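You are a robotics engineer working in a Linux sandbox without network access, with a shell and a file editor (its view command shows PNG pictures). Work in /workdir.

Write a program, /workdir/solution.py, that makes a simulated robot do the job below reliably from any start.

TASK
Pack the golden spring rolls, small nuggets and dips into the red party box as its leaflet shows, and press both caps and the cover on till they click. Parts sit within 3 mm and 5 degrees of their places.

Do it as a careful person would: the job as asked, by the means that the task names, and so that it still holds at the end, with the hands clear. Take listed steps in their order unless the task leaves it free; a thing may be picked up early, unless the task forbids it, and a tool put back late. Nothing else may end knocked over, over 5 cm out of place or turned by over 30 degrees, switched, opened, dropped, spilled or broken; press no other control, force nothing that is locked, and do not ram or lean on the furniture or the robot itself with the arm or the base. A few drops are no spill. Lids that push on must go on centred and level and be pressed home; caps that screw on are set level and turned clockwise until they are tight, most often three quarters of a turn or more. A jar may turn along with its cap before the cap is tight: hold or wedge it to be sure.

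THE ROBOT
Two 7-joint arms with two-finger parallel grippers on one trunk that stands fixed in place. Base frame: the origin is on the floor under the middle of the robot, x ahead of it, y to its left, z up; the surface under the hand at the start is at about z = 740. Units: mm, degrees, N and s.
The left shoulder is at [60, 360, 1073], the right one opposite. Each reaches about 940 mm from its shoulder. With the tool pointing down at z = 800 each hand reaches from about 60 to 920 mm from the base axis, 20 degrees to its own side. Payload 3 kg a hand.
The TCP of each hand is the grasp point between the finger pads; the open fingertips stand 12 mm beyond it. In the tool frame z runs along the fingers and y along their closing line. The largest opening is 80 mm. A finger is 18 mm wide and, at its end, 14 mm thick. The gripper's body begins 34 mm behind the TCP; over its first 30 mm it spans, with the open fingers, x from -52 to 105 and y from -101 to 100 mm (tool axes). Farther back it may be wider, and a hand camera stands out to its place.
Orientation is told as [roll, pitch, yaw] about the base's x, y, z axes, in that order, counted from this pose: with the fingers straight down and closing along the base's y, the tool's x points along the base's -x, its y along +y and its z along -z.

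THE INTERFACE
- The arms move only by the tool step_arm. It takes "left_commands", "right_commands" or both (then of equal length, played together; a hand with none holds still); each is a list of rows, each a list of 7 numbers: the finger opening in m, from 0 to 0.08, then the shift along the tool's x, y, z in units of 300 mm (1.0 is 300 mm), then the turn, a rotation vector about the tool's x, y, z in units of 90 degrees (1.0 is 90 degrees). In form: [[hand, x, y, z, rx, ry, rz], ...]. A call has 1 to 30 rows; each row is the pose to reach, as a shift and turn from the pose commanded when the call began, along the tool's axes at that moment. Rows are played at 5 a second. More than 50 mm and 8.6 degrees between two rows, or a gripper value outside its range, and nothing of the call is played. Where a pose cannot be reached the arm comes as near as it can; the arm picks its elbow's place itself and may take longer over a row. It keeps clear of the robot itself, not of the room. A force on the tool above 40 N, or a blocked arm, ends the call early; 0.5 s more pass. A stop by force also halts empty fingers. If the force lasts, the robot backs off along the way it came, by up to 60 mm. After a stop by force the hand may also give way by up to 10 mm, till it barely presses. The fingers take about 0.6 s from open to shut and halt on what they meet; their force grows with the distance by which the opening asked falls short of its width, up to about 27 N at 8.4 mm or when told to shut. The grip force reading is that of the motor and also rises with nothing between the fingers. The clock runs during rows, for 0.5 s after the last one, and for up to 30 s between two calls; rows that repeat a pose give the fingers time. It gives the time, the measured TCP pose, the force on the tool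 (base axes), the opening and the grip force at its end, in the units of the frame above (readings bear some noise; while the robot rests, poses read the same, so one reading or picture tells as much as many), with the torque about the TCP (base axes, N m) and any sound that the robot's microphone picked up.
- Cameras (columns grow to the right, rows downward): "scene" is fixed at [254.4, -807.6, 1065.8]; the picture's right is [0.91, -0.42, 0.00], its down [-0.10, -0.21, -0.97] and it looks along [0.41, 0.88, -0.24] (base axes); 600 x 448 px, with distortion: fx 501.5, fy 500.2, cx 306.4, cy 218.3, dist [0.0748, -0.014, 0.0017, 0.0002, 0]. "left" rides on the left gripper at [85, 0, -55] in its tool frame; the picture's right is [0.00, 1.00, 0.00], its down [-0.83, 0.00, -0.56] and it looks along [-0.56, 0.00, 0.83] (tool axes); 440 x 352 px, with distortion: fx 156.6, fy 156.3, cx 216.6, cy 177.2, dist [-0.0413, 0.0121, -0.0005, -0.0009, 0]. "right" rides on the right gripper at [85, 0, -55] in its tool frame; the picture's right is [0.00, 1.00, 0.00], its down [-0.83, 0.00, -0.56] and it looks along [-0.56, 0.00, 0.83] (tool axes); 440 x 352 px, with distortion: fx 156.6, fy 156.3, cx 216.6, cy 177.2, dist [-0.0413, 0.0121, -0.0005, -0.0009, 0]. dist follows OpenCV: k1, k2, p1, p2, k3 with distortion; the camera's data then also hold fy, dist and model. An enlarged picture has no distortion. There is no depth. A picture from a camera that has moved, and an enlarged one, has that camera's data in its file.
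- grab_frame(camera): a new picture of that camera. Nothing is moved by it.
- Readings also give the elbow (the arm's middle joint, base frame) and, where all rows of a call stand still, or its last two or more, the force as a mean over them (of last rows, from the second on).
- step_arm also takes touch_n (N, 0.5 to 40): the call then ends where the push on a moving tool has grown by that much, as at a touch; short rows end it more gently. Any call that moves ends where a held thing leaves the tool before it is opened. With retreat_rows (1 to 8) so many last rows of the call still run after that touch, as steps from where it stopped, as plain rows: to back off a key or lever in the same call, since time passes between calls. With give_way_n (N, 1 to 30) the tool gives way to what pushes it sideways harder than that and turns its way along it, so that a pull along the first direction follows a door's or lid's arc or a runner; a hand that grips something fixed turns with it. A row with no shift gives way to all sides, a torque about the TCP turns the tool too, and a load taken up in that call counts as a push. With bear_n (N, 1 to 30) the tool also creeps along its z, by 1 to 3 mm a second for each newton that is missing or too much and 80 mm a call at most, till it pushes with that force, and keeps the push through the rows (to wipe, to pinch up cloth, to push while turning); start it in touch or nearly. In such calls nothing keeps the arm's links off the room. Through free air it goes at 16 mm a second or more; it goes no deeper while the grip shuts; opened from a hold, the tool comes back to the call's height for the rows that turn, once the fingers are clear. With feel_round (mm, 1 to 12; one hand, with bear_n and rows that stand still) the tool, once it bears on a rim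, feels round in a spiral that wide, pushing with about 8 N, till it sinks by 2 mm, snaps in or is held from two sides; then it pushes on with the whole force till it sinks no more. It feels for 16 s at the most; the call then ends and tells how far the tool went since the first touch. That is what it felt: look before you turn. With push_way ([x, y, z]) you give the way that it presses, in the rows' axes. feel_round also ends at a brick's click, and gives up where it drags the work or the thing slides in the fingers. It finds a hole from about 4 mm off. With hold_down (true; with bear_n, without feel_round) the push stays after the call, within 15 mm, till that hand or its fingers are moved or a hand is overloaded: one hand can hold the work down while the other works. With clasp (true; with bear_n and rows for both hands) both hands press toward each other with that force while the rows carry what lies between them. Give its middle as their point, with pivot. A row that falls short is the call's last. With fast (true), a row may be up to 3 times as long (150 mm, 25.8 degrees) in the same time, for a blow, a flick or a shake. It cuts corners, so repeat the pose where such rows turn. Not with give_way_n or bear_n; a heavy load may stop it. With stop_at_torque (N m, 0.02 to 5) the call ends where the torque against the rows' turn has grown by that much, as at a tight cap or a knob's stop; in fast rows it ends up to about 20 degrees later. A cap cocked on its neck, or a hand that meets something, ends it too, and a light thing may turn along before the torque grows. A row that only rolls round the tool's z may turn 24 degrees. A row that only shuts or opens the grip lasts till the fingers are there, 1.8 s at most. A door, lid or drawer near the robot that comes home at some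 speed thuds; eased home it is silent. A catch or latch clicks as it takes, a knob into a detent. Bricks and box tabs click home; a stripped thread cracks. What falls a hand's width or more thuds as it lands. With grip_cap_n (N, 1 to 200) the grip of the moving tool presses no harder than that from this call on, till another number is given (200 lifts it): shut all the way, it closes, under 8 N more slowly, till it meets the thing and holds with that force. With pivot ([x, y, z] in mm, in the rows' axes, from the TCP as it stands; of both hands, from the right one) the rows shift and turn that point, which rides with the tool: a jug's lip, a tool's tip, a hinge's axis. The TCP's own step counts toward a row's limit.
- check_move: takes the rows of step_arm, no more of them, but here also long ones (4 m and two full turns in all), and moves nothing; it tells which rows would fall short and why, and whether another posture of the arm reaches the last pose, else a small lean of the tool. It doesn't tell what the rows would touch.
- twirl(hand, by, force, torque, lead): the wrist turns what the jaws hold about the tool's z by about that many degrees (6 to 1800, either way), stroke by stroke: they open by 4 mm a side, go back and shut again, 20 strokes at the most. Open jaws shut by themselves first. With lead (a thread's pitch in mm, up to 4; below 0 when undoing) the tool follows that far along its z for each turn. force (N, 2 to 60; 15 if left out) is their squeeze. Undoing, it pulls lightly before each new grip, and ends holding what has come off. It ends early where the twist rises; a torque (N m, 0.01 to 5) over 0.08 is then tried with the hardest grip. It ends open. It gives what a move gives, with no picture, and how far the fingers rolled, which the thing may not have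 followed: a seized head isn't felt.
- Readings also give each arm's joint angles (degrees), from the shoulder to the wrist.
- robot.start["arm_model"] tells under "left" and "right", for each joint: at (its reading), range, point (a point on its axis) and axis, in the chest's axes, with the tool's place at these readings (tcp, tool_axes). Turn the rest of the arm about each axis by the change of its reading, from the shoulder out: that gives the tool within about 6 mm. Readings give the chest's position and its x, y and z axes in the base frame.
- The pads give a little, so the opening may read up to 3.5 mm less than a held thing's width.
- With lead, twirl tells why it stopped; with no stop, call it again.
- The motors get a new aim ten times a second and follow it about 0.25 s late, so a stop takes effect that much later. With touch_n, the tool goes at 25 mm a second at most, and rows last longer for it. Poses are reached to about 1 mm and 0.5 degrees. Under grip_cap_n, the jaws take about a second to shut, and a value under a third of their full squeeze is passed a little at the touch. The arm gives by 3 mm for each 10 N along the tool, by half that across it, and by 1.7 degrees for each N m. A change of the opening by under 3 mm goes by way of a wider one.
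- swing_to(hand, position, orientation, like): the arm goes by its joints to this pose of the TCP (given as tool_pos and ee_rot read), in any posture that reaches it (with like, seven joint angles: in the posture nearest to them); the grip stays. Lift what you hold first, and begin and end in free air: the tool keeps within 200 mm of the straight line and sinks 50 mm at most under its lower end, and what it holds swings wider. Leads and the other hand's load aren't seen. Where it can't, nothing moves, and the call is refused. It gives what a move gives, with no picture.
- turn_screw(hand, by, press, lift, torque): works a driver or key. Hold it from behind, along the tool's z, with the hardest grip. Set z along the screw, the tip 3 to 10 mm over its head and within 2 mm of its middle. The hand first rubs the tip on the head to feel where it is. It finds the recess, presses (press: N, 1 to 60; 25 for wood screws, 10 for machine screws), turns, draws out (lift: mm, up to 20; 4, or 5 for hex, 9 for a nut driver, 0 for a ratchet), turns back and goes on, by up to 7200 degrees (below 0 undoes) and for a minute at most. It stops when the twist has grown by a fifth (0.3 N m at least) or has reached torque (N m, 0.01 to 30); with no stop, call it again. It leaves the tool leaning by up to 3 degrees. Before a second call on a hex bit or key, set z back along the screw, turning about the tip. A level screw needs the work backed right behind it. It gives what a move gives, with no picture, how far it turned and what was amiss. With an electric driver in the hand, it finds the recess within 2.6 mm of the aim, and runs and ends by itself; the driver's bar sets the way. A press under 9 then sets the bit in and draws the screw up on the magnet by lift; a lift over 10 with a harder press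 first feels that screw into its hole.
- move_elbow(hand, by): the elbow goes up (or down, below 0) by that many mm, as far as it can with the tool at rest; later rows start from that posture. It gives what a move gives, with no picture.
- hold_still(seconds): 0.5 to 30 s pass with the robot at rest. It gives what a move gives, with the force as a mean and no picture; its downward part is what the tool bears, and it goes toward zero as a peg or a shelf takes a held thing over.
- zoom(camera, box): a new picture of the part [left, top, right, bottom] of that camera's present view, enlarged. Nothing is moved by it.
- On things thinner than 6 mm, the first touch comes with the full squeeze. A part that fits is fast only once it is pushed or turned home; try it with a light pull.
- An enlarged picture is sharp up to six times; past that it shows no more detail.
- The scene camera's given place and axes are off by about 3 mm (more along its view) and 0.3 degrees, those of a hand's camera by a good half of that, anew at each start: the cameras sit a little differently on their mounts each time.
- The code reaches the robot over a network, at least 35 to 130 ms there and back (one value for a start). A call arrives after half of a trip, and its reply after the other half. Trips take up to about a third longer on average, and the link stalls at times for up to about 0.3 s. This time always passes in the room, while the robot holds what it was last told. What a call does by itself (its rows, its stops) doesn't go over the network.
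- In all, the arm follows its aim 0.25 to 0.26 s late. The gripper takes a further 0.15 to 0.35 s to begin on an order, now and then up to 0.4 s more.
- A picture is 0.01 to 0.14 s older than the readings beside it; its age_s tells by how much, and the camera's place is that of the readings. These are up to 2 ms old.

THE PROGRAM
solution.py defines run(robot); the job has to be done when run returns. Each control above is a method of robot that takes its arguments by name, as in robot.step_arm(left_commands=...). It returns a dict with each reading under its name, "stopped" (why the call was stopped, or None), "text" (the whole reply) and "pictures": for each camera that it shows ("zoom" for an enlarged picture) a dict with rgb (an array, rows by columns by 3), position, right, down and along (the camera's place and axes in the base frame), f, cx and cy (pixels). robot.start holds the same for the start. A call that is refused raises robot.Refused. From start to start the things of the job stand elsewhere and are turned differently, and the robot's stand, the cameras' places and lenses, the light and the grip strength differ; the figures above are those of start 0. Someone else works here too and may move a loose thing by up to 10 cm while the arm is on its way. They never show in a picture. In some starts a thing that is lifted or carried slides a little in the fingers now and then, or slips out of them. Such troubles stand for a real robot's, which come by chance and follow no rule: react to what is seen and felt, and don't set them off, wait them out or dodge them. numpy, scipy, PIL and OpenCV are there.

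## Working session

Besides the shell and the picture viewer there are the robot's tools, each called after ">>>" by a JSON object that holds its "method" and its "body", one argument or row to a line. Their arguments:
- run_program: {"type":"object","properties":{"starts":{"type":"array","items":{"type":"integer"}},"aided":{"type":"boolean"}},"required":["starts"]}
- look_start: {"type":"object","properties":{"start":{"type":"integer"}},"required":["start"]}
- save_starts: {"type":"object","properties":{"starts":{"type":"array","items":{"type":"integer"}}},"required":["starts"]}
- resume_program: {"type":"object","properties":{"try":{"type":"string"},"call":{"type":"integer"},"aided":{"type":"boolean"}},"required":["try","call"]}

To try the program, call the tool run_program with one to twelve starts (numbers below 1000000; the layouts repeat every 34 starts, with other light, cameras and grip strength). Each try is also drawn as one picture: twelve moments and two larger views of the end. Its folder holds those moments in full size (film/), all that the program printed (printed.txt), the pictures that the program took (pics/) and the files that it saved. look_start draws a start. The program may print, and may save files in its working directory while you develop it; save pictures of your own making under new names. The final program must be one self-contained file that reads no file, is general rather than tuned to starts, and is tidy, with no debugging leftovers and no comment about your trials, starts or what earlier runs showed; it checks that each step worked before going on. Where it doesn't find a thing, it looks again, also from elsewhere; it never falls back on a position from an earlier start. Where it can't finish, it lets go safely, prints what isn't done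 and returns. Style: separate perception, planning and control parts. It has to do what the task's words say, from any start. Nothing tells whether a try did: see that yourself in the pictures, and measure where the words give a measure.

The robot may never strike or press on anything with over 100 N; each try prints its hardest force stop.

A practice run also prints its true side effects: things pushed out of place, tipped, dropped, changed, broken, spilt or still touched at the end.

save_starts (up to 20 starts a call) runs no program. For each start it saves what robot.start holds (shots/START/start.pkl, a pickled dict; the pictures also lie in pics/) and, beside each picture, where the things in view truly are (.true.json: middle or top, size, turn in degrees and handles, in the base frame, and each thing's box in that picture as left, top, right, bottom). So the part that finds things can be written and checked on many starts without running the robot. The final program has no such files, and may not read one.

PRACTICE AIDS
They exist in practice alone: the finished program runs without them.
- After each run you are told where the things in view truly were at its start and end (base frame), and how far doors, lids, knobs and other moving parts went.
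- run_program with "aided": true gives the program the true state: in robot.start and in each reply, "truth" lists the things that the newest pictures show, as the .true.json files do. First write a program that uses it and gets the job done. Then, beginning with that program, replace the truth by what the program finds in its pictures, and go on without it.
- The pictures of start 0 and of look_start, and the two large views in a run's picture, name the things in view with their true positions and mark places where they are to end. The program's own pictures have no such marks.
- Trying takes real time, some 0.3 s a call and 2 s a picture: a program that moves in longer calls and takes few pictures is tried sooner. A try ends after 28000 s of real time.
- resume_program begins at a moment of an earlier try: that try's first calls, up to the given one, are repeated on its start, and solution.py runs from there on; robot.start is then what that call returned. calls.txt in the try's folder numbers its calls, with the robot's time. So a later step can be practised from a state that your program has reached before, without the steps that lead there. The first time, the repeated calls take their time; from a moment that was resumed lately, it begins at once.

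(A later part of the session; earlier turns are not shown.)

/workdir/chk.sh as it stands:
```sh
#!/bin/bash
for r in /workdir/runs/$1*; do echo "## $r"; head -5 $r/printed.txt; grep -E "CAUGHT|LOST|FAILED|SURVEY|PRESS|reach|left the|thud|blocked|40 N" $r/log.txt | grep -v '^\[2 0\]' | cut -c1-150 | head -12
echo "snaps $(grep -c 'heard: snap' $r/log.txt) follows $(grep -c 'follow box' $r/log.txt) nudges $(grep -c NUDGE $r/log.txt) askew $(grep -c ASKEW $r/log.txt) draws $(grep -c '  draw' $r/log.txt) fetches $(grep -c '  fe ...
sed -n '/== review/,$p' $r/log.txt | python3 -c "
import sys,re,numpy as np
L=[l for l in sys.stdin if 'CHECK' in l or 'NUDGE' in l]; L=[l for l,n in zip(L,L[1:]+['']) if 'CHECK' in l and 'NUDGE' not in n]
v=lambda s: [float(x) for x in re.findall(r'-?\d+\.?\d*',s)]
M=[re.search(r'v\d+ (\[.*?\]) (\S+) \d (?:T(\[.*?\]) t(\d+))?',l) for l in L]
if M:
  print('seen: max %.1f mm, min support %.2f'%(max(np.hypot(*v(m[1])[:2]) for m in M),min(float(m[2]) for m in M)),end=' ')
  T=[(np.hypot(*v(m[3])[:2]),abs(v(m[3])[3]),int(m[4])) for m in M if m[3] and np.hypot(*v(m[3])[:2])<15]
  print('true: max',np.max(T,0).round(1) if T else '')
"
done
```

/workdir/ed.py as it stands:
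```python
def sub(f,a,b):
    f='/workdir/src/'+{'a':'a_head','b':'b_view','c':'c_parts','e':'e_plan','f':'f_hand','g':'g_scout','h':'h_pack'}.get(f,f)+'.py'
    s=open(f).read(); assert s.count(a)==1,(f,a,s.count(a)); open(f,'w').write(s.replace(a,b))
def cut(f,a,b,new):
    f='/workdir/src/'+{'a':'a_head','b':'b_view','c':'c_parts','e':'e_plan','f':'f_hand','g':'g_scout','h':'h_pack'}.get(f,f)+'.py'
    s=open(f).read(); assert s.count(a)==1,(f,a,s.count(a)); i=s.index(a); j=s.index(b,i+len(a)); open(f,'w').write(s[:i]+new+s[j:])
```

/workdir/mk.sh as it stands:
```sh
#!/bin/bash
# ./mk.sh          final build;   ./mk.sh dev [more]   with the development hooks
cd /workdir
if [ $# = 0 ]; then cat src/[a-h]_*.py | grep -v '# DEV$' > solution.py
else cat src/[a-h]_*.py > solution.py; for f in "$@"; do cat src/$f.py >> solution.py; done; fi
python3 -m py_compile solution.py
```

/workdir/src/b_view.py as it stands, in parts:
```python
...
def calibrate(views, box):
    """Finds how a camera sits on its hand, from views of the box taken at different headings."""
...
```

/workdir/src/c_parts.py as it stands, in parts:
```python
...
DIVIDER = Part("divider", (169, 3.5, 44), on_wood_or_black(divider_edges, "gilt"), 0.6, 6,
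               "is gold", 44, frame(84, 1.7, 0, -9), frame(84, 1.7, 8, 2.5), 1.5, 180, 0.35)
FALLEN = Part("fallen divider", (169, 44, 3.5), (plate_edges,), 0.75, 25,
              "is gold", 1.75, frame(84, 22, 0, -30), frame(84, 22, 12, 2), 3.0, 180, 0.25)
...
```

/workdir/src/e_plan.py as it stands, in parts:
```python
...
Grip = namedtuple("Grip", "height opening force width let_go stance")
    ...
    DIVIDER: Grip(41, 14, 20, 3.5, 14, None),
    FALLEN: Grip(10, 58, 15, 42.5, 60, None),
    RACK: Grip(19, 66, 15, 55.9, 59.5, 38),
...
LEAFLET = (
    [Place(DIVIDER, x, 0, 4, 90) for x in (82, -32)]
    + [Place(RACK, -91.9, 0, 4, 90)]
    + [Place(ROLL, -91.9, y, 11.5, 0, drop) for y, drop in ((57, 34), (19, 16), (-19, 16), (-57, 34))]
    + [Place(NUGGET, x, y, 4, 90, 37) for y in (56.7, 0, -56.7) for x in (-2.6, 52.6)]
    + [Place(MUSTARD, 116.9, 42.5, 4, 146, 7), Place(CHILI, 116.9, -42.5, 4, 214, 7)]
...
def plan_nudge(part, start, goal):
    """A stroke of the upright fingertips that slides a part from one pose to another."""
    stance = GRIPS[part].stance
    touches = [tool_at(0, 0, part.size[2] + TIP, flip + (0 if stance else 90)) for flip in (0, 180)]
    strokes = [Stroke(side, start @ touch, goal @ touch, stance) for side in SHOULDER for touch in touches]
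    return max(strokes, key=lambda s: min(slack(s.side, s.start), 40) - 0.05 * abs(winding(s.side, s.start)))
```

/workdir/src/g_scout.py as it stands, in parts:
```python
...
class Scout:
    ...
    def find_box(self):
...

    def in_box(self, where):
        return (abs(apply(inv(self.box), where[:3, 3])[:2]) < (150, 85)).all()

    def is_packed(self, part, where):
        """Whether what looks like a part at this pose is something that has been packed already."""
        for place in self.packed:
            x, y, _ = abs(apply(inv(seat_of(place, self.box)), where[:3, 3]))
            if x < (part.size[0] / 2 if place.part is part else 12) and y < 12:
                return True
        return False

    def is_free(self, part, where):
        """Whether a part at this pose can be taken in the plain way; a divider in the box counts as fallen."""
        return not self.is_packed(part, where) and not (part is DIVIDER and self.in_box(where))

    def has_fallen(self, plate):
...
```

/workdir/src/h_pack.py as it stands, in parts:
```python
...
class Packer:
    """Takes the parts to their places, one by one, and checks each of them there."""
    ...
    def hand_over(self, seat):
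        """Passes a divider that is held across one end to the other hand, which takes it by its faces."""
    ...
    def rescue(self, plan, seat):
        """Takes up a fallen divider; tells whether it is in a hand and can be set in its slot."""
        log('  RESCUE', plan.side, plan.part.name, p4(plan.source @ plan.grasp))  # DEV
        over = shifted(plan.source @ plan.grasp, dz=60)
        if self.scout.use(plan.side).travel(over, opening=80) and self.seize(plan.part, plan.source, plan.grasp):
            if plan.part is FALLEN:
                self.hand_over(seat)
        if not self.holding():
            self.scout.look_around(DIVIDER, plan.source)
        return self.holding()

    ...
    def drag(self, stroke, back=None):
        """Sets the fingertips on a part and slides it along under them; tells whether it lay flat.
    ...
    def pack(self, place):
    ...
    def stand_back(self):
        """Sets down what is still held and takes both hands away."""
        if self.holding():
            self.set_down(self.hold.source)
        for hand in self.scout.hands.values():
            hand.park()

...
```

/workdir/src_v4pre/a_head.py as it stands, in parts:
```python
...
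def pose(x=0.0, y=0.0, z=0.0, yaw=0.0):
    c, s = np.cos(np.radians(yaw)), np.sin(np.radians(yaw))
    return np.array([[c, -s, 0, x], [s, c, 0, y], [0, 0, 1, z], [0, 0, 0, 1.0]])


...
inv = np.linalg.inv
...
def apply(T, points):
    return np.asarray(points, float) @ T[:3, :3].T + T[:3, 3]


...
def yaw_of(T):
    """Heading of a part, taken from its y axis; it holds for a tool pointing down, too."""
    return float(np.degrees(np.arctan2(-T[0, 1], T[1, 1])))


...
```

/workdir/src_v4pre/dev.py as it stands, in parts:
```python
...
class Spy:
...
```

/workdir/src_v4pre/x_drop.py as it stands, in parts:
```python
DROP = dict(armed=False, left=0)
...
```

```bash
cd /workdir && python3 - <<'EOF'
from ed import *
sub('g','''    def in_box(self, where):
        return (abs(apply(inv(self.box), where[:3, 3])[:2]) < (150, 85)).all()
''','''    def in_box(self, where, margin=0.0):
        return (abs(apply(inv(self.box), where[:3, 3])[:2]) - margin < (150, 85)).all()
''')
sub('g','''        """Whether a part at this pose can be taken in the plain way; a divider in the box counts as fallen."""
        return not self.is_packed(part, where) and not (part is DIVIDER and self.in_box(where))
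''','''        """Whether a part at this pose can be taken in the plain way.

        A divider in the box counts as fallen, and what looks like one at the box's edge may be the wall.
        """
        return not self.is_packed(part, where) and not (part is DIVIDER and self.in_box(where, 15))
''')
sub('e','FALLEN: Grip(10, 58, 15, 42.5, 60, None)','FALLEN: Grip(10, 55, 15, 42.5, 60, 0)')
open('/workdir/src/e_plan.py','a').write('''

def plan_shove(plate, box):
    """A stroke that slides a fallen divider sideways, away from the wall that leaves the fingers no room."""
    start = pose(*plate[:3, 3], yaw_of(plate))
    return plan_nudge(FALLEN, start, start @ pose(y=np.copysign(25, (inv(start) @ box)[1, 3])))
''')
sub('h','''            if plan.part is FALLEN:
                self.hand_over(seat)
''','''            if plan.part is FALLEN:
                self.hand_over(seat)
        elif plan.part is FALLEN and self.scout.in_box(plan.source):
            self.drag(plan_shove(plan.source, self.scout.box))
''')
EOF
cat > src/x_drop2.py <<'EOF'
def run(robot):
    robot = Spy(robot)
    DROP['rng'] = np.random.default_rng(int(abs(robot.start['left_tool_pos'][0]) * 10) + 7)
    DROP['rng'].integers(0, 9)
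    p = Packer(robot); s = p.scout
    s.find_box()
    for side in ("right", "left"): s.calibrate(side)
    try:
        for k, place in enumerate(LEAFLET[:2]):
            DROP['left'] = k
            p.pack(place)
            print('packed', place.x)
    except Unfinished as e: print(e)
    p.stand_back()
EOF
./mk.sh dev x_drop x_drop2
```

```text
(no output)
```

>>> {"method": "run_program", "body": {
  "starts": [34,35,38,42,45,47],
  "aided": true
}}

```text
start 34: the program ran to its end; ended at 261 s after 137 calls; force stops 0; side effects: none; picture: runs/032_start34/film.png
truly, at the start (base frame, mm): party box middle [557.0, 101.0, 766.0], turned -81.0 degrees; gold divider middle [552.0, 340.0, 768.0], turned -102.0 degrees; gold divider middle [546.0, 310.0, 768.0], turned -102.0 degrees; roll rack middle [751.0, 271.0, 749.0], turned 3.0 degrees; golden spring roll middle [503.0, -166.0, 755.0], turned 13.0 degrees; golden spring roll middle [515.0, -213.0, 755.0], turned 8.0 degrees; golden spring roll middle [520.0, -261.0, 755.0], turned 12.0 degrees; golden spring roll middle [532.0, -307.0, 755.0], turned 7.0 degrees; small nugget middle [601.0, -157.0, 754.0], turned 18.0 degrees; small nugget middle [612.0, -220.0, 754.0], turned 0.0 degrees; small nugget middle [624.0, -283.0, 754.0], turned 14.0 degrees; small nugget middle [668.0, -145.0, 754.0], turned 4.0 degrees; small nugget middle [679.0, -208.0, 754.0], turned 22.0 degrees; small nugget middle [691.0, -271.0, 754.0], turned 7.0 degrees; chili dip cup middle [725.0, 114.0, 756.0], turned -82.0 degrees; mustard dip cup middle [739.0, -35.0, 756.0], turned -117.0 degrees
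truly, at the end (base frame, mm): party box middle [558.0, 100.0, 766.0], turned -81.0 degrees; gold divider middle [570.0, 19.0, 766.0], turned -81.0 degrees; gold divider middle [553.0, 131.0, 766.0], turned 99.0 degrees; roll rack middle [751.0, 271.0, 749.0], turned 3.0 degrees; golden spring roll middle [503.0, -166.0, 755.0], turned 13.0 degrees; golden spring roll middle [515.0, -213.0, 755.0], turned 8.0 degrees; golden spring roll middle [520.0, -261.0, 755.0], turned 12.0 degrees; golden spring roll middle [532.0, -307.0, 755.0], turned 7.0 degrees; small nugget middle [601.0, -157.0, 754.0], turned 18.0 degrees; small nugget middle [612.0, -220.0, 754.0], turned 0.0 degrees; small nugget middle [624.0, -283.0, 754.0], turned 14.0 degrees; small nugget middle [668.0, -145.0, 754.0], turned 4.0 degrees; small nugget middle [679.0, -208.0, 754.0], turned 22.0 degrees; small nugget middle [691.0, -271.0, 754.0], turned 7.0 degrees; chili dip cup middle [725.0, 114.0, 756.0], turned -82.0 degrees; mustard dip cup middle [739.0, -35.0, 756.0], turned -117.0 degrees
packed 82
packed -32

start 35: the program ran to its end; ended at 404 s after 199 calls; force stops 0; side effects: none; picture: runs/032_start35/film.png
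truly, at the start (base frame, mm): party box middle [608.0, 131.0, 766.0], turned -89.0 degrees; gold divider middle [618.0, 343.0, 768.0], turned -90.0 degrees; gold divider middle [618.0, 313.0, 768.0], turned -90.0 degrees; roll rack middle [775.0, 178.0, 749.0], turned -1.0 degrees; golden spring roll middle [577.0, -112.0, 755.0], turned 2.0 degrees; golden spring roll middle [580.0, -160.0, 755.0], turned -3.0 degrees; golden spring roll middle [576.0, -208.0, 755.0], turned 1.0 degrees; golden spring roll middle [578.0, -256.0, 755.0], turned -4.0 degrees; small nugget middle [675.0, -122.0, 754.0], turned 7.0 degrees; small nugget middle [674.0, -186.0, 754.0], turned -11.0 degrees; small nugget middle [673.0, -250.0, 754.0], turned 3.0 degrees; small nugget middle [743.0, -123.0, 754.0], turned -7.0 degrees; small nugget middle [742.0, -187.0, 754.0], turned 11.0 degrees; small nugget middle [741.0, -251.0, 754.0], turned -4.0 degrees; chili dip cup middle [764.0, 44.0, 756.0], turned -89.0 degrees; mustard dip cup middle [755.0, -29.0, 756.0], turned -90.0 degrees
truly, at the end (base frame, mm): party box middle [608.0, 131.0, 766.0], turned -89.0 degrees; gold divider middle [603.0, 293.0, 761.0], turned -89.0 degrees; gold divider middle [610.0, 48.0, 766.0], turned -89.0 degrees; roll rack middle [775.0, 178.0, 749.0], turned -1.0 degrees; golden spring roll middle [577.0, -112.0, 755.0], turned 2.0 degrees; golden spring roll middle [580.0, -160.0, 755.0], turned -3.0 degrees; golden spring roll middle [576.0, -208.0, 755.0], turned 1.0 degrees; golden spring roll middle [578.0, -256.0, 755.0], turned -4.0 degrees; small nugget middle [675.0, -122.0, 754.0], turned 7.0 degrees; small nugget middle [674.0, -186.0, 754.0], turned -11.0 degrees; small nugget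 middle [673.0, -250.0, 754.0], turned 3.0 degrees; small nugget middle [743.0, -123.0, 754.0], turned -7.0 degrees; small nugget middle [742.0, -187.0, 754.0], turned 11.0 degrees; small nugget middle [741.0, -251.0, 754.0], turned -4.0 degrees; chili dip cup middle [764.0, 44.0, 756.0], turned -89.0 degrees; mustard dip cup middle [755.0, -29.0, 756.0], turned -90.0 degrees
packed 82
no divider was found

start 38: the program ran to its end; ended at 403 s after 207 calls; force stops 0; side effects: none; picture: runs/032_start38/film.png
truly, at the start (base frame, mm): party box middle [618.0, 98.0, 766.0], turned -89.0 degrees; gold divider middle [710.0, 341.0, 768.0], turned -91.0 degrees; gold divider middle [709.0, 311.0, 768.0], turned -91.0 degrees; roll rack middle [780.0, 190.0, 749.0], turned 0.0 degrees; golden spring roll middle [567.0, -122.0, 755.0], turned 3.0 degrees; golden spring roll middle [571.0, -170.0, 755.0], turned -2.0 degrees; golden spring roll middle [568.0, -218.0, 755.0], turned 2.0 degrees; golden spring roll middle [571.0, -266.0, 755.0], turned -3.0 degrees; small nugget middle [665.0, -130.0, 754.0], turned 8.0 degrees; small nugget middle [666.0, -194.0, 754.0], turned -10.0 degrees; small nugget middle [666.0, -258.0, 754.0], turned 4.0 degrees; small nugget middle [733.0, -130.0, 754.0], turned -6.0 degrees; small nugget middle [734.0, -194.0, 754.0], turned 12.0 degrees; small nugget middle [734.0, -258.0, 754.0], turned -3.0 degrees; chili dip cup middle [801.0, 58.0, 756.0], turned -75.0 degrees; mustard dip cup middle [766.0, -32.0, 756.0], turned -92.0 degrees
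truly, at the end (base frame, mm): party box middle [617.0, 98.0, 766.0], turned -89.0 degrees; gold divider middle [664.0, 279.0, 745.0], turned 175.0 degrees; gold divider middle [618.0, 16.0, 766.0], turned -89.0 degrees; roll rack middle [780.0, 190.0, 749.0], turned 0.0 degrees; golden spring roll middle [567.0, -122.0, 755.0], turned 3.0 degrees; golden spring roll middle [571.0, -170.0, 755.0], turned -2.0 degrees; golden spring roll middle [568.0, -218.0, 755.0], turned 2.0 degrees; golden spring roll middle [571.0, -266.0, 755.0], turned -3.0 degrees; small nugget middle [665.0, -130.0, 754.0], turned 8.0 degrees; small nugget middle [666.0, -194.0, 754.0], turned -10.0 degrees; small nugget middle [666.0, -258.0, 754.0], turned 4.0 degrees; small nugget middle [733.0, -130.0, 754.0], turned -6.0 degrees; small nugget middle [734.0, -194.0, 754.0], turned 12.0 degrees; small nugget middle [734.0, -258.0, 754.0], turned -3.0 degrees; chili dip cup middle [801.0, 58.0, 756.0], turned -75.0 degrees; mustard dip cup middle [766.0, -32.0, 756.0], turned -92.0 degrees
packed 82
no divider was found

start 42: the program ran to its end; ended at 319 s after 163 calls; force stops 0; side effects: none; picture: runs/032_start42/film.png
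truly, at the start (base frame, mm): party box middle [604.0, 123.0, 766.0], turned -89.0 degrees; gold divider middle [640.0, 337.0, 768.0], turned -90.0 degrees; gold divider middle [640.0, 307.0, 768.0], turned -90.0 degrees; roll rack middle [774.0, 206.0, 749.0], turned 2.0 degrees; golden spring roll middle [569.0, -128.0, 755.0], turned 6.0 degrees; golden spring roll middle [575.0, -176.0, 755.0], turned 1.0 degrees; golden spring roll middle [575.0, -224.0, 755.0], turned 5.0 degrees; golden spring roll middle [580.0, -272.0, 755.0], turned 0.0 degrees; small nugget middle [667.0, -130.0, 754.0], turned 11.0 degrees; small nugget middle [671.0, -194.0, 754.0], turned -7.0 degrees; small nugget middle [675.0, -258.0, 754.0], turned 7.0 degrees; small nugget middle [735.0, -126.0, 754.0], turned -3.0 degrees; small nugget middle [739.0, -190.0, 754.0], turned 15.0 degrees; small nugget middle [743.0, -254.0, 754.0], turned 0.0 degrees; chili dip cup middle [785.0, 53.0, 756.0], turned -104.0 degrees; mustard dip cup middle [737.0, -20.0, 756.0], turned -92.0 degrees
truly, at the end (base frame, mm): party box middle [603.0, 123.0, 766.0], turned -90.0 degrees; gold divider middle [603.0, 41.0, 766.0], turned -89.0 degrees; gold divider middle [603.0, 155.0, 766.0], turned -90.0 degrees; roll rack middle [774.0, 206.0, 749.0], turned 2.0 degrees; golden spring roll middle [569.0, -128.0, 755.0], turned 6.0 degrees; golden spring roll middle [575.0, -176.0, 755.0], turned 1.0 degrees; golden spring roll middle [575.0, -224.0, 755.0], turned 5.0 degrees; golden spring roll middle [580.0, -272.0, 755.0], turned 0.0 degrees; small nugget middle [667.0, -130.0, 754.0], turned 11.0 degrees; small nugget middle [671.0, -194.0, 754.0], turned -7.0 degrees; small nugget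 middle [675.0, -258.0, 754.0], turned 7.0 degrees; small nugget middle [735.0, -126.0, 754.0], turned -3.0 degrees; small nugget middle [739.0, -190.0, 754.0], turned 15.0 degrees; small nugget middle [743.0, -254.0, 754.0], turned 0.0 degrees; chili dip cup middle [785.0, 53.0, 756.0], turned -104.0 degrees; mustard dip cup middle [737.0, -20.0, 756.0], turned -92.0 degrees
packed 82
packed -32

start 45: the program ran to its end; ended at 219 s after 119 calls; force stops 0; side effects: none; picture: runs/032_start45/film.png
truly, at the start (base frame, mm): party box middle [553.0, 116.0, 766.0], turned -91.0 degrees; gold divider middle [574.0, 341.0, 768.0], turned -91.0 degrees; gold divider middle [574.0, 311.0, 768.0], turned -91.0 degrees; roll rack middle [728.0, 182.0, 749.0], turned -9.0 degrees; golden spring roll middle [570.0, -123.0, 755.0], turned 5.0 degrees; golden spring roll middle [575.0, -170.0, 755.0], turned 0.0 degrees; golden spring roll middle [574.0, -219.0, 755.0], turned 4.0 degrees; golden spring roll middle [579.0, -266.0, 755.0], turned -1.0 degrees; small nugget middle [669.0, -127.0, 754.0], turned 10.0 degrees; small nugget middle [671.0, -191.0, 754.0], turned -8.0 degrees; small nugget middle [673.0, -255.0, 754.0], turned 6.0 degrees; small nugget middle [737.0, -124.0, 754.0], turned -4.0 degrees; small nugget middle [739.0, -188.0, 754.0], turned 14.0 degrees; small nugget middle [741.0, -252.0, 754.0], turned -1.0 degrees; chili dip cup middle [779.0, 50.0, 756.0], turned -77.0 degrees; mustard dip cup middle [699.0, 37.0, 756.0], turned -67.0 degrees
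truly, at the end (base frame, mm): party box middle [553.0, 117.0, 766.0], turned -91.0 degrees; gold divider middle [553.0, 149.0, 766.0], turned -91.0 degrees; gold divider middle [551.0, 35.0, 766.0], turned -91.0 degrees; roll rack middle [728.0, 182.0, 749.0], turned -9.0 degrees; golden spring roll middle [570.0, -123.0, 755.0], turned 5.0 degrees; golden spring roll middle [575.0, -170.0, 755.0], turned 0.0 degrees; golden spring roll middle [574.0, -219.0, 755.0], turned 4.0 degrees; golden spring roll middle [579.0, -266.0, 755.0], turned -1.0 degrees; small nugget middle [669.0, -127.0, 754.0], turned 10.0 degrees; small nugget middle [671.0, -191.0, 754.0], turned -8.0 degrees; small nugget middle [673.0, -255.0, 754.0], turned 6.0 degrees; small nugget middle [737.0, -124.0, 754.0], turned -4.0 degrees; small nugget middle [739.0, -188.0, 754.0], turned 14.0 degrees; small nugget middle [741.0, -252.0, 754.0], turned -1.0 degrees; chili dip cup middle [779.0, 50.0, 756.0], turned -77.0 degrees; mustard dip cup middle [699.0, 37.0, 756.0], turned -67.0 degrees
packed 82
packed -32

start 47: the program ran to its end; ended at 633 s after 339 calls; force stops 0; side effects: none; picture: runs/032_start47/film.png
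truly, at the start (base frame, mm): party box middle [596.0, 112.0, 766.0], turned -94.0 degrees; gold divider middle [545.0, 357.0, 768.0], turned -94.0 degrees; gold divider middle [544.0, 327.0, 768.0], turned -94.0 degrees; roll rack middle [773.0, 188.0, 749.0], turned -5.0 degrees; golden spring roll middle [554.0, -140.0, 755.0], turned 8.0 degrees; golden spring roll middle [561.0, -188.0, 755.0], turned 3.0 degrees; golden spring roll middle [562.0, -236.0, 755.0], turned 7.0 degrees; golden spring roll middle [569.0, -283.0, 755.0], turned 2.0 degrees; small nugget middle [652.0, -140.0, 754.0], turned 13.0 degrees; small nugget middle [658.0, -203.0, 754.0], turned -5.0 degrees; small nugget middle [663.0, -267.0, 754.0], turned 9.0 degrees; small nugget middle [720.0, -134.0, 754.0], turned -1.0 degrees; small nugget middle [726.0, -198.0, 754.0], turned 17.0 degrees; small nugget middle [731.0, -261.0, 754.0], turned 2.0 degrees; chili dip cup middle [748.0, 43.0, 756.0], turned -86.0 degrees; mustard dip cup middle [773.0, -30.0, 756.0], turned -81.0 degrees
truly, at the end (base frame, mm): party box middle [597.0, 112.0, 766.0], turned -94.0 degrees; gold divider middle [592.0, 29.0, 766.0], turned -94.0 degrees; gold divider middle [550.0, 295.0, 742.0], turned -84.0 degrees; roll rack middle [773.0, 188.0, 749.0], turned -5.0 degrees; golden spring roll middle [554.0, -140.0, 755.0], turned 8.0 degrees; golden spring roll middle [561.0, -188.0, 755.0], turned 3.0 degrees; golden spring roll middle [562.0, -236.0, 755.0], turned 7.0 degrees; golden spring roll middle [569.0, -283.0, 755.0], turned 2.0 degrees; small nugget middle [652.0, -140.0, 754.0], turned 13.0 degrees; small nugget middle [658.0, -203.0, 754.0], turned -5.0 degrees; small nugget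 middle [663.0, -267.0, 754.0], turned 9.0 degrees; small nugget middle [720.0, -134.0, 754.0], turned -1.0 degrees; small nugget middle [726.0, -198.0, 754.0], turned 17.0 degrees; small nugget middle [731.0, -261.0, 754.0], turned 2.0 degrees; chili dip cup middle [748.0, 43.0, 756.0], turned -86.0 degrees; mustard dip cup middle [773.0, -30.0, 756.0], turned -81.0 degrees
packed 82
no divider was found
```

```bash
cd /workdir && for s in 34 38 42 47; do echo "#### $s"; sed -n '/== divider (-32/,$p' runs/032_start$s/log.txt | sed -n '/TEST DROP/,$p' | grep -E "TEST|fallen|truth|RESCUE|handed|gap|CAUGHT|FAILED|40 N|reach|SURVEY|drag" | awk '/  fallen /{ c++; if(c>1) next} !/  fallen /{c=0} {print}' | sed 's/  */ /g' | cut -c1-130 | head -16; done
```

```text
#### 34
[89 159] TEST DROP row 2 of 9
[89 159] PUT FAILED False [550.7 166.2 859.3 4.3]
[97 170] fallen [556.8 194.1 771.2 -0.9] [28.9 10.9 95.1] 0.84 [1. 0.4 1.1 3.7 1.1 0.5] False
[97 170] truth [([570.0, 19.0, 766.0], -81.0, 0), ([557.0, 194.0, 772.0], -171.0, 87)]
[97 170] RESCUE left fallen divider [613.2 190.2 798.6 179.1]
[108 195] gap 43.1 [ 0. -1.3 0.1]
[115 212] gap 3.6 [ 0.9 -0.2 0. ]
[115 212] handed right [ 0.5 -0.1 1. 0.4 0.1 0.2] [ 0.9 -0.2 0. ] [ 0.4 0.5 -1.2]
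#### 38
[93 164] TEST DROP row 3 of 10
[93 164] PUT FAILED False [630.8 167.3 861.2 0.2]
[101 175] fallen [616.6 -3. 737.3 1.4] [ 0.9 31.1 95. ] 0.66 [1.6 1.4 1.4 1.4 1.6 1.8] False
[101 175] truth [([664.0, 279.0, 745.0], 175.0, 90), ([618.0, 16.0, 766.0], -89.0, 0)]
[119 220] SURVEY
[147 279] SURVEY
[177 342] SURVEY
#### 42
[90 163] TEST DROP row 2 of 9
[90 163] PUT FAILED False [611.7 185.2 859.6 0.4]
[98 174] fallen [604.8 228.7 770.4 15.6] [27.5 3.8 96.1] 0.84 [1.2 0.5 1.1 3.2 1.2 0.6] False
[98 174] truth [([603.0, 41.0, 766.0], -89.0, 0), ([604.0, 229.0, 770.0], 0.0, 86)]
[98 174] RESCUE left fallen divider [ 659.9 243. 797.1 -164.4]
[105 195] PICK FAILED [ 2. -0.3 -7.6 -0. -0. 0.3] [ 0.2 -0.5 -0.3]
[112 208] drag start [ 0.6 -0.1 -2.4 -0.1 -0.4 0.2] [-1.1 -0.5 4.2]
[113 214] drag end [-0.2 -0.7 -3.6 -0. -0.3 -0.2] [-2. -0.1 5.5]
[123 229] fallen [610.2 204.9 771.4 14.1] [27.9 -6.8 95.8] 0.84 [1. 0.5 1. 3.6 1.1 0.6] False
[123 229] truth [([603.0, 41.0, 766.0], -89.0, 0), ([610.0, 204.0, 771.0], 0.0, 86)]
[123 229] RESCUE left fallen divider [ 664.8 220.5 798.3 -165.9]
[133 250] gap 43.1 [-0.4 0. -0.4]
[143 270] gap 3.2 [ 0. -0.7 -0.1]
[143 270] handed right [-0. -0.5 0.3 -0.2 -0. 0. ] [ 0. -0.7 -0.1] [0.4 0.6 0.6]
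#### 47
[87 157] TEST DROP row 1 of 9
[87 157] PUT FAILED False [578.1 218. 858.3 -3.5]
[95 167] fallen [550.4 294.9 742.5 -2. ] [ 1.1 -9.1 99.6] 0.82 [1.1 0.9 1.2 3. 1.3 0.8] False
[95 167] truth [([591.0, 30.0, 766.0], -94.0, 0), ([550.0, 295.0, 742.0], 88.0, 90)]
[95 167] RESCUE left fallen divider [612.3 293.6 752.6 178. ]
[103 186] PICK FAILED [ 1.3 4.7 -49.4 -0.1 -0.3 0.2] [-0.3 0. -0.5]
[114 204] fallen [550.3 294.8 740.3 -1.9] [ 0.3 2.8 100. ] 0.85 [0.9 0.4 1.2 4.7 1.4 0.5] False
[114 204] truth [([591.0, 29.0, 766.0], -94.0, 0), ([550.0, 295.0, 742.0], 88.0, 90)]
[114 204] RESCUE left fallen divider [488.3 296.5 750.1 -1.9]
[118 218] PICK FAILED [ 0.4 -0.2 -7.5 0. -0. -0.2] [-0.8 -0.3 -0.1]
[128 230] fallen [550.2 295. 740.6 -1.8] [ 0.3 4.2 99.9] 0.84 [1. 0.5 1.2 4.8 1.4 0.5] False
[128 230] truth [([591.0, 29.0, 766.0], -94.0, 0), ([550.0, 295.0, 742.0], -92.0, 90)]
[128 230] RESCUE left fallen divider [602.1 292.9 750.7 178.2]
[136 247] PICK FAILED [ 0.4 -2.9 -54.7 0. 0. 0.2] [ 0. 0.1 -0.2]
[147 264] fallen [550.4 294.8 740.7 -1.8] [ 0.2 4. 99.9] 0.82 [1. 0.4 1.2 4.7 1.4 0.5] False
[147 264] truth [([592.0, 29.0, 766.0], -94.0, 0), ([550.0, 295.0, 742.0], -92.0, 90)]
```

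```bash
cd /workdir && cp -r src src_v4 && ./mk.sh dev
```

```text
(no output)
```

>>> {"method": "run_program", "body": {
  "starts": [137,138,140,143,145,149,152,155],
  "aided": true
}}

```text
start 137: the program ran to its end; ended at 1439 s after 780 calls; force stops 0; side effects: none; picture: runs/033_start137/film.png
truly, at the start (base frame, mm): party box middle [608.0, 131.0, 766.0], turned -89.0 degrees; gold divider middle [618.0, 343.0, 768.0], turned -90.0 degrees; gold divider middle [618.0, 313.0, 768.0], turned -90.0 degrees; roll rack middle [775.0, 178.0, 749.0], turned -1.0 degrees; golden spring roll middle [577.0, -112.0, 755.0], turned 2.0 degrees; golden spring roll middle [580.0, -160.0, 755.0], turned -3.0 degrees; golden spring roll middle [576.0, -208.0, 755.0], turned 1.0 degrees; golden spring roll middle [578.0, -256.0, 755.0], turned -4.0 degrees; small nugget middle [675.0, -122.0, 754.0], turned 7.0 degrees; small nugget middle [674.0, -186.0, 754.0], turned -11.0 degrees; small nugget middle [673.0, -250.0, 754.0], turned 3.0 degrees; small nugget middle [743.0, -123.0, 754.0], turned -7.0 degrees; small nugget middle [742.0, -187.0, 754.0], turned 11.0 degrees; small nugget middle [741.0, -251.0, 754.0], turned -4.0 degrees; chili dip cup middle [764.0, 44.0, 756.0], turned -89.0 degrees; mustard dip cup middle [755.0, -29.0, 756.0], turned -90.0 degrees
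truly, at the end (base frame, mm): party box middle [609.0, 134.0, 766.0], turned -89.0 degrees; gold divider middle [608.0, 166.0, 766.0], turned -89.0 degrees; gold divider middle [610.0, 52.0, 766.0], turned -89.0 degrees; roll rack middle [607.0, 225.0, 753.0], turned -89.0 degrees; golden spring roll middle [665.0, 226.0, 763.0], turned -88.0 degrees; golden spring roll middle [550.0, 225.0, 763.0], turned -89.0 degrees; golden spring roll middle [626.0, 225.0, 763.0], turned -89.0 degrees; golden spring roll middle [588.0, 225.0, 763.0], turned -89.0 degrees; small nugget middle [666.0, 138.0, 754.0], turned 0.0 degrees; small nugget middle [610.0, 81.0, 754.0], turned 1.0 degrees; small nugget middle [667.0, 83.0, 754.0], turned 2.0 degrees; small nugget middle [554.0, 80.0, 754.0], turned 1.0 degrees; small nugget middle [608.0, 136.0, 754.0], turned 2.0 degrees; small nugget middle [552.0, 135.0, 754.0], turned 3.0 degrees; dip cup cap middle [569.0, 16.0, 775.0], turned 7.0 degrees; dip cup cap middle [655.0, 18.0, 775.0], turned -37.0 degrees

start 138: the program ran to its end; ended at 1386 s after 757 calls; force stops 0; side effects: none; picture: runs/033_start138/film.png
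truly, at the start (base frame, mm): party box middle [562.0, 119.0, 766.0], turned -88.0 degrees; gold divider middle [576.0, 342.0, 768.0], turned -99.0 degrees; gold divider middle [572.0, 313.0, 768.0], turned -99.0 degrees; roll rack middle [770.0, 205.0, 749.0], turned -1.0 degrees; golden spring roll middle [585.0, -141.0, 755.0], turned 10.0 degrees; golden spring roll middle [594.0, -188.0, 755.0], turned 5.0 degrees; golden spring roll middle [597.0, -236.0, 755.0], turned 9.0 degrees; golden spring roll middle [606.0, -284.0, 755.0], turned 4.0 degrees; small nugget middle [683.0, -136.0, 754.0], turned 15.0 degrees; small nugget middle [691.0, -200.0, 754.0], turned -3.0 degrees; small nugget middle [699.0, -263.0, 754.0], turned 11.0 degrees; small nugget middle [750.0, -128.0, 754.0], turned 1.0 degrees; small nugget middle [759.0, -191.0, 754.0], turned 19.0 degrees; small nugget middle [767.0, -255.0, 754.0], turned 4.0 degrees; chili dip cup middle [706.0, 57.0, 756.0], turned -111.0 degrees; mustard dip cup middle [804.0, 17.0, 756.0], turned -100.0 degrees
truly, at the end (base frame, mm): party box middle [509.0, 112.0, 766.0], turned -87.0 degrees; gold divider middle [512.0, 30.0, 766.0], turned -87.0 degrees; gold divider middle [507.0, 144.0, 766.0], turned -87.0 degrees; roll rack middle [505.0, 204.0, 753.0], turned -87.0 degrees; golden spring roll middle [561.0, 207.0, 763.0], turned -87.0 degrees; golden spring roll middle [447.0, 202.0, 763.0], turned -87.0 degrees; golden spring roll middle [524.0, 205.0, 763.0], turned -87.0 degrees; golden spring roll middle [486.0, 204.0, 763.0], turned -87.0 degrees; small nugget middle [569.0, 62.0, 754.0], turned 2.0 degrees; small nugget middle [510.0, 115.0, 754.0], turned 3.0 degrees; small nugget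 middle [452.0, 113.0, 754.0], turned 3.0 degrees; small nugget middle [568.0, 117.0, 754.0], turned 4.0 degrees; small nugget middle [512.0, 60.0, 754.0], turned 3.0 degrees; small nugget middle [456.0, 57.0, 754.0], turned 5.0 degrees; dip cup cap middle [556.0, -2.0, 775.0], turned -51.0 degrees; dip cup cap middle [472.0, -6.0, 775.0], turned 24.0 degrees

start 140: the program ran to its end; ended at 1566 s after 856 calls; force stops 0; side effects: none; picture: runs/033_start140/film.png
truly, at the start (base frame, mm): party box middle [618.0, 98.0, 766.0], turned -89.0 degrees; gold divider middle [710.0, 341.0, 768.0], turned -91.0 degrees; gold divider middle [709.0, 311.0, 768.0], turned -91.0 degrees; roll rack middle [780.0, 190.0, 749.0], turned 0.0 degrees; golden spring roll middle [567.0, -122.0, 755.0], turned 3.0 degrees; golden spring roll middle [570.0, -170.0, 755.0], turned -2.0 degrees; golden spring roll middle [568.0, -218.0, 755.0], turned 2.0 degrees; golden spring roll middle [571.0, -266.0, 755.0], turned -3.0 degrees; small nugget middle [665.0, -130.0, 754.0], turned 8.0 degrees; small nugget middle [666.0, -194.0, 754.0], turned -10.0 degrees; small nugget middle [666.0, -258.0, 754.0], turned 4.0 degrees; small nugget middle [733.0, -130.0, 754.0], turned -6.0 degrees; small nugget middle [734.0, -194.0, 754.0], turned 12.0 degrees; small nugget middle [734.0, -258.0, 754.0], turned -3.0 degrees; chili dip cup middle [801.0, 58.0, 756.0], turned -75.0 degrees; mustard dip cup middle [766.0, -33.0, 756.0], turned -92.0 degrees
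truly, at the end (base frame, mm): party box middle [615.0, 99.0, 766.0], turned -88.0 degrees; gold divider middle [617.0, 17.0, 766.0], turned -88.0 degrees; gold divider middle [614.0, 130.0, 766.0], turned -88.0 degrees; roll rack middle [612.0, 189.0, 753.0], turned -88.0 degrees; golden spring roll middle [631.0, 191.0, 763.0], turned -88.0 degrees; golden spring roll middle [556.0, 189.0, 763.0], turned -88.0 degrees; golden spring roll middle [669.0, 191.0, 763.0], turned -88.0 degrees; golden spring roll middle [593.0, 189.0, 763.0], turned -88.0 degrees; small nugget middle [673.0, 102.0, 754.0], turned 1.0 degrees; small nugget middle [559.0, 99.0, 754.0], turned 2.0 degrees; small nugget middle [674.0, 47.0, 754.0], turned 2.0 degrees; small nugget middle [560.0, 44.0, 754.0], turned 1.0 degrees; small nugget middle [615.0, 101.0, 754.0], turned 2.0 degrees; small nugget middle [617.0, 46.0, 754.0], turned 2.0 degrees; dip cup cap middle [660.0, -16.0, 775.0], turned -48.0 degrees; dip cup cap middle [575.0, -19.0, 775.0], turned -80.0 degrees

start 143: the program ran to its end; ended at 1445 s after 812 calls; force stops 0; side effects: none; picture: runs/033_start143/film.png
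truly, at the start (base frame, mm): party box middle [568.0, 115.0, 766.0], turned -74.0 degrees; gold divider middle [618.0, 343.0, 768.0], turned -90.0 degrees; gold divider middle [618.0, 313.0, 768.0], turned -90.0 degrees; roll rack middle [770.0, 185.0, 749.0], turned -2.0 degrees; golden spring roll middle [597.0, -132.0, 755.0], turned 7.0 degrees; golden spring roll middle [603.0, -180.0, 755.0], turned 2.0 degrees; golden spring roll middle [603.0, -228.0, 755.0], turned 6.0 degrees; golden spring roll middle [609.0, -276.0, 755.0], turned 1.0 degrees; small nugget middle [695.0, -134.0, 754.0], turned 12.0 degrees; small nugget middle [699.0, -198.0, 754.0], turned -6.0 degrees; small nugget middle [703.0, -262.0, 754.0], turned 8.0 degrees; small nugget middle [763.0, -129.0, 754.0], turned -2.0 degrees; small nugget middle [767.0, -193.0, 754.0], turned 16.0 degrees; small nugget middle [771.0, -257.0, 754.0], turned 1.0 degrees; chili dip cup middle [750.0, 53.0, 756.0], turned -79.0 degrees; mustard dip cup middle [742.0, -35.0, 756.0], turned -91.0 degrees
truly, at the end (base frame, mm): party box middle [569.0, 115.0, 766.0], turned -74.0 degrees; gold divider middle [559.0, 146.0, 766.0], turned -74.0 degrees; gold divider middle [591.0, 36.0, 766.0], turned -74.0 degrees; roll rack middle [543.0, 204.0, 753.0], turned -74.0 degrees; golden spring roll middle [599.0, 218.0, 763.0], turned -74.0 degrees; golden spring roll middle [489.0, 187.0, 763.0], turned -74.0 degrees; golden spring roll middle [563.0, 208.0, 763.0], turned -74.0 degrees; golden spring roll middle [526.0, 197.0, 763.0], turned -74.0 degrees; small nugget middle [623.0, 132.0, 754.0], turned 15.0 degrees; small nugget middle [567.0, 118.0, 754.0], turned 16.0 degrees; small nugget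 middle [582.0, 65.0, 754.0], turned 16.0 degrees; small nugget middle [529.0, 49.0, 754.0], turned 16.0 degrees; small nugget middle [638.0, 79.0, 754.0], turned 16.0 degrees; small nugget middle [514.0, 103.0, 754.0], turned 17.0 degrees; dip cup cap middle [560.0, -8.0, 775.0], turned -68.0 degrees; dip cup cap middle [640.0, 13.0, 775.0], turned -30.0 degrees

start 145: the program ran to its end; ended at 1318 s after 757 calls; force stops 0; side effects: none; picture: runs/033_start145/film.png
truly, at the start (base frame, mm): party box middle [586.0, 119.0, 766.0], turned -88.0 degrees; gold divider middle [586.0, 342.0, 768.0], turned -79.0 degrees; gold divider middle [592.0, 313.0, 768.0], turned -79.0 degrees; roll rack middle [771.0, 206.0, 749.0], turned -6.0 degrees; golden spring roll middle [506.0, -143.0, 755.0], turned 2.0 degrees; golden spring roll middle [509.0, -191.0, 755.0], turned -3.0 degrees; golden spring roll middle [505.0, -239.0, 755.0], turned 1.0 degrees; golden spring roll middle [508.0, -287.0, 755.0], turned -4.0 degrees; small nugget middle [604.0, -152.0, 754.0], turned 7.0 degrees; small nugget middle [603.0, -216.0, 754.0], turned -11.0 degrees; small nugget middle [603.0, -280.0, 754.0], turned 3.0 degrees; small nugget middle [672.0, -153.0, 754.0], turned -7.0 degrees; small nugget middle [671.0, -217.0, 754.0], turned 11.0 degrees; small nugget middle [671.0, -281.0, 754.0], turned -4.0 degrees; chili dip cup middle [755.0, 76.0, 756.0], turned -75.0 degrees; mustard dip cup middle [764.0, -66.0, 756.0], turned -76.0 degrees
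truly, at the end (base frame, mm): party box middle [587.0, 117.0, 766.0], turned -88.0 degrees; gold divider middle [586.0, 150.0, 766.0], turned -88.0 degrees; gold divider middle [590.0, 35.0, 766.0], turned -88.0 degrees; roll rack middle [584.0, 209.0, 753.0], turned -88.0 degrees; golden spring roll middle [641.0, 212.0, 763.0], turned -88.0 degrees; golden spring roll middle [565.0, 210.0, 763.0], turned -88.0 degrees; golden spring roll middle [603.0, 210.0, 763.0], turned -88.0 degrees; golden spring roll middle [528.0, 207.0, 763.0], turned -88.0 degrees; small nugget middle [644.0, 121.0, 754.0], turned 1.0 degrees; small nugget middle [530.0, 118.0, 754.0], turned 2.0 degrees; small nugget middle [588.0, 120.0, 754.0], turned 3.0 degrees; small nugget middle [532.0, 63.0, 754.0], turned 2.0 degrees; small nugget middle [647.0, 66.0, 754.0], turned 3.0 degrees; small nugget middle [588.0, 65.0, 754.0], turned 3.0 degrees; dip cup cap middle [548.0, -1.0, 775.0], turned -150.0 degrees; dip cup cap middle [633.0, 2.0, 775.0], turned -61.0 degrees

start 149: the program ran to its end; ended at 1396 s after 798 calls; force stops 0; side effects: none; picture: runs/033_start149/film.png
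truly, at the start (base frame, mm): party box middle [596.0, 112.0, 766.0], turned -94.0 degrees; gold divider middle [545.0, 357.0, 768.0], turned -94.0 degrees; gold divider middle [544.0, 327.0, 768.0], turned -94.0 degrees; roll rack middle [773.0, 188.0, 749.0], turned -5.0 degrees; golden spring roll middle [554.0, -140.0, 755.0], turned 8.0 degrees; golden spring roll middle [561.0, -188.0, 755.0], turned 3.0 degrees; golden spring roll middle [562.0, -236.0, 755.0], turned 7.0 degrees; golden spring roll middle [569.0, -283.0, 755.0], turned 2.0 degrees; small nugget middle [652.0, -140.0, 754.0], turned 13.0 degrees; small nugget middle [658.0, -203.0, 754.0], turned -5.0 degrees; small nugget middle [663.0, -267.0, 754.0], turned 9.0 degrees; small nugget middle [720.0, -134.0, 754.0], turned -1.0 degrees; small nugget middle [726.0, -198.0, 754.0], turned 17.0 degrees; small nugget middle [731.0, -261.0, 754.0], turned 2.0 degrees; chili dip cup middle [748.0, 43.0, 756.0], turned -86.0 degrees; mustard dip cup middle [773.0, -30.0, 756.0], turned -81.0 degrees
truly, at the end (base frame, mm): party box middle [598.0, 111.0, 766.0], turned -94.0 degrees; gold divider middle [591.0, 30.0, 766.0], turned -94.0 degrees; gold divider middle [601.0, 143.0, 766.0], turned -94.0 degrees; roll rack middle [605.0, 204.0, 753.0], turned -94.0 degrees; golden spring roll middle [662.0, 199.0, 763.0], turned -94.0 degrees; golden spring roll middle [548.0, 206.0, 763.0], turned -94.0 degrees; golden spring roll middle [625.0, 201.0, 763.0], turned -94.0 degrees; golden spring roll middle [586.0, 205.0, 763.0], turned -94.0 degrees; small nugget middle [654.0, 109.0, 754.0], turned -5.0 degrees; small nugget middle [593.0, 60.0, 754.0], turned -4.0 degrees; small nugget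 middle [598.0, 113.0, 754.0], turned -3.0 degrees; small nugget middle [542.0, 117.0, 754.0], turned -3.0 degrees; small nugget middle [651.0, 53.0, 754.0], turned -4.0 degrees; small nugget middle [539.0, 62.0, 754.0], turned -2.0 degrees; dip cup cap middle [632.0, -8.0, 775.0], turned -45.0 degrees; dip cup cap middle [547.0, -2.0, 775.0], turned 41.0 degrees

start 152: the program ran to its end; ended at 1430 s after 806 calls; force stops 0; side effects: none; picture: runs/033_start152/film.png
truly, at the start (base frame, mm): party box middle [573.0, 96.0, 766.0], turned -86.0 degrees; gold divider middle [597.0, 335.0, 768.0], turned -89.0 degrees; gold divider middle [597.0, 305.0, 768.0], turned -89.0 degrees; roll rack middle [771.0, 214.0, 749.0], turned 10.0 degrees; golden spring roll middle [573.0, -145.0, 755.0], turned 7.0 degrees; golden spring roll middle [579.0, -193.0, 755.0], turned 2.0 degrees; golden spring roll middle [579.0, -241.0, 755.0], turned 6.0 degrees; golden spring roll middle [586.0, -288.0, 755.0], turned 1.0 degrees; small nugget middle [671.0, -146.0, 754.0], turned 12.0 degrees; small nugget middle [676.0, -210.0, 754.0], turned -6.0 degrees; small nugget middle [680.0, -274.0, 754.0], turned 8.0 degrees; small nugget middle [739.0, -141.0, 754.0], turned -2.0 degrees; small nugget middle [743.0, -205.0, 754.0], turned 16.0 degrees; small nugget middle [748.0, -269.0, 754.0], turned 1.0 degrees; chili dip cup middle [786.0, 44.0, 756.0], turned -116.0 degrees; mustard dip cup middle [778.0, -35.0, 756.0], turned -97.0 degrees
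truly, at the end (base frame, mm): party box middle [572.0, 93.0, 766.0], turned -86.0 degrees; gold divider middle [570.0, 125.0, 766.0], turned -86.0 degrees; gold divider middle [577.0, 11.0, 766.0], turned -86.0 degrees; roll rack middle [567.0, 184.0, 753.0], turned 94.0 degrees; golden spring roll middle [623.0, 188.0, 763.0], turned -86.0 degrees; golden spring roll middle [510.0, 180.0, 763.0], turned -87.0 degrees; golden spring roll middle [585.0, 186.0, 763.0], turned -86.0 degrees; golden spring roll middle [547.0, 184.0, 763.0], turned -86.0 degrees; small nugget middle [629.0, 101.0, 754.0], turned 2.0 degrees; small nugget middle [576.0, 40.0, 754.0], turned 4.0 degrees; small nugget middle [572.0, 95.0, 754.0], turned 5.0 degrees; small nugget middle [516.0, 93.0, 754.0], turned 4.0 degrees; small nugget middle [633.0, 44.0, 754.0], turned 4.0 degrees; small nugget middle [520.0, 36.0, 754.0], turned 5.0 degrees; dip cup cap middle [539.0, -26.0, 775.0], turned -77.0 degrees; dip cup cap middle [622.0, -22.0, 775.0], turned -61.0 degrees

start 155: the program ran to its end; ended at 1703 s after 939 calls; force stops 0; side effects: none; picture: runs/033_start155/film.png
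truly, at the start (base frame, mm): party box middle [560.0, 107.0, 766.0], turned -93.0 degrees; gold divider middle [644.0, 334.0, 768.0], turned -88.0 degrees; gold divider middle [645.0, 304.0, 768.0], turned -88.0 degrees; roll rack middle [740.0, 187.0, 749.0], turned 5.0 degrees; golden spring roll middle [609.0, -134.0, 755.0], turned 0.0 degrees; golden spring roll middle [610.0, -182.0, 755.0], turned -5.0 degrees; golden spring roll middle [604.0, -230.0, 755.0], turned -1.0 degrees; golden spring roll middle [605.0, -278.0, 755.0], turned -6.0 degrees; small nugget middle [707.0, -147.0, 754.0], turned 5.0 degrees; small nugget middle [703.0, -211.0, 754.0], turned -13.0 degrees; small nugget middle [700.0, -275.0, 754.0], turned 1.0 degrees; small nugget middle [775.0, -150.0, 754.0], turned -9.0 degrees; small nugget middle [771.0, -214.0, 754.0], turned 9.0 degrees; small nugget middle [768.0, -278.0, 754.0], turned -6.0 degrees; chili dip cup middle [785.0, 51.0, 756.0], turned -77.0 degrees; mustard dip cup middle [739.0, -30.0, 756.0], turned -67.0 degrees
truly, at the end (base frame, mm): party box middle [559.0, 105.0, 766.0], turned -94.0 degrees; gold divider middle [561.0, 138.0, 766.0], turned -94.0 degrees; gold divider middle [554.0, 23.0, 766.0], turned -94.0 degrees; roll rack middle [566.0, 198.0, 753.0], turned 86.0 degrees; golden spring roll middle [623.0, 194.0, 763.0], turned -94.0 degrees; golden spring roll middle [584.0, 196.0, 763.0], turned -94.0 degrees; golden spring roll middle [547.0, 198.0, 763.0], turned -93.0 degrees; golden spring roll middle [509.0, 200.0, 763.0], turned -94.0 degrees; small nugget middle [614.0, 49.0, 754.0], turned -5.0 degrees; small nugget middle [555.0, 53.0, 754.0], turned -3.0 degrees; small nugget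 middle [560.0, 108.0, 754.0], turned -3.0 degrees; small nugget middle [504.0, 113.0, 754.0], turned -3.0 degrees; small nugget middle [617.0, 106.0, 754.0], turned -3.0 degrees; small nugget middle [500.0, 57.0, 754.0], turned -3.0 degrees; dip cup cap middle [595.0, -14.0, 775.0], turned -53.0 degrees; dip cup cap middle [510.0, -9.0, 775.0], turned -19.0 degrees
```

```bash
cd /workdir && ./chk.sh 033; echo; grep -n -E "follow box|  box " runs/033_start138/log.txt | awk '{print}' | sed 's/  */ /g' | awk -F'[][]' '{split($4,a," "); if (a[1]^2+a[2]^2>9) print}' | cut -c1-160
```

```text
## /workdir/runs/033_start137
snaps 3 follows 1 nudges 7 askew 1 draws 1 fetches 2 arounds 3
seen: max 1.3 mm, min support 0.84 true: max [1.9 1.6 0. ]
## /workdir/runs/033_start138
[32 54] SURVEY
snaps 3 follows 1 nudges 5 askew 2 draws 2 fetches 3 arounds 5
seen: max 1.2 mm, min support 0.82 true: max [1.8 2.4 0. ]
## /workdir/runs/033_start140
snaps 3 follows 1 nudges 9 askew 2 draws 0 fetches 3 arounds 3
seen: max 1.4 mm, min support 0.81 true: max [1.9 1.4 0. ]
## /workdir/runs/033_start143
snaps 3 follows 1 nudges 8 askew 0 draws 2 fetches 2 arounds 4
seen: max 1.3 mm, min support 0.85 true: max [1.6 1.4 0. ]
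## /workdir/runs/033_start145
[97 164]   CAUGHT (0, 0) 45.69999999999993
[524 929]    ! ['stopped in row 3 (right hand): the held thing left the tool; the commanded pose is now the measured one']
[619 1099]   PICK FAILED [-0.5 -0.1  0.7  0.1 -0.1  0. ] [ 0.3 -0.2 -0.5]
snaps 3 follows 1 nudges 6 askew 0 draws 0 fetches 1 arounds 2
seen: max 1.2 mm, min support 0.66 true: max [1.7 1.2 0. ]
## /workdir/runs/033_start149
snaps 3 follows 1 nudges 7 askew 1 draws 1 fetches 2 arounds 3
seen: max 1.3 mm, min support 0.84 true: max [1.7 2.5 0. ]
## /workdir/runs/033_start152
snaps 3 follows 1 nudges 9 askew 0 draws 1 fetches 2 arounds 3
seen: max 1.3 mm, min support 0.86 true: max [1.3 1.2 0. ]
## /workdir/runs/033_start155
[905 1645]    ! ['stopped in row 4 (left hand): the held thing left the tool; the commanded pose is now the measured one']
[906 1646]   LOST 0.0 [748.4 468.8 857.7   1.7]
snaps 3 follows 1 nudges 14 askew 1 draws 2 fetches 2 arounds 6
seen: max 1.4 mm, min support 0.81 true: max [1.6 1.1 0. ]
```

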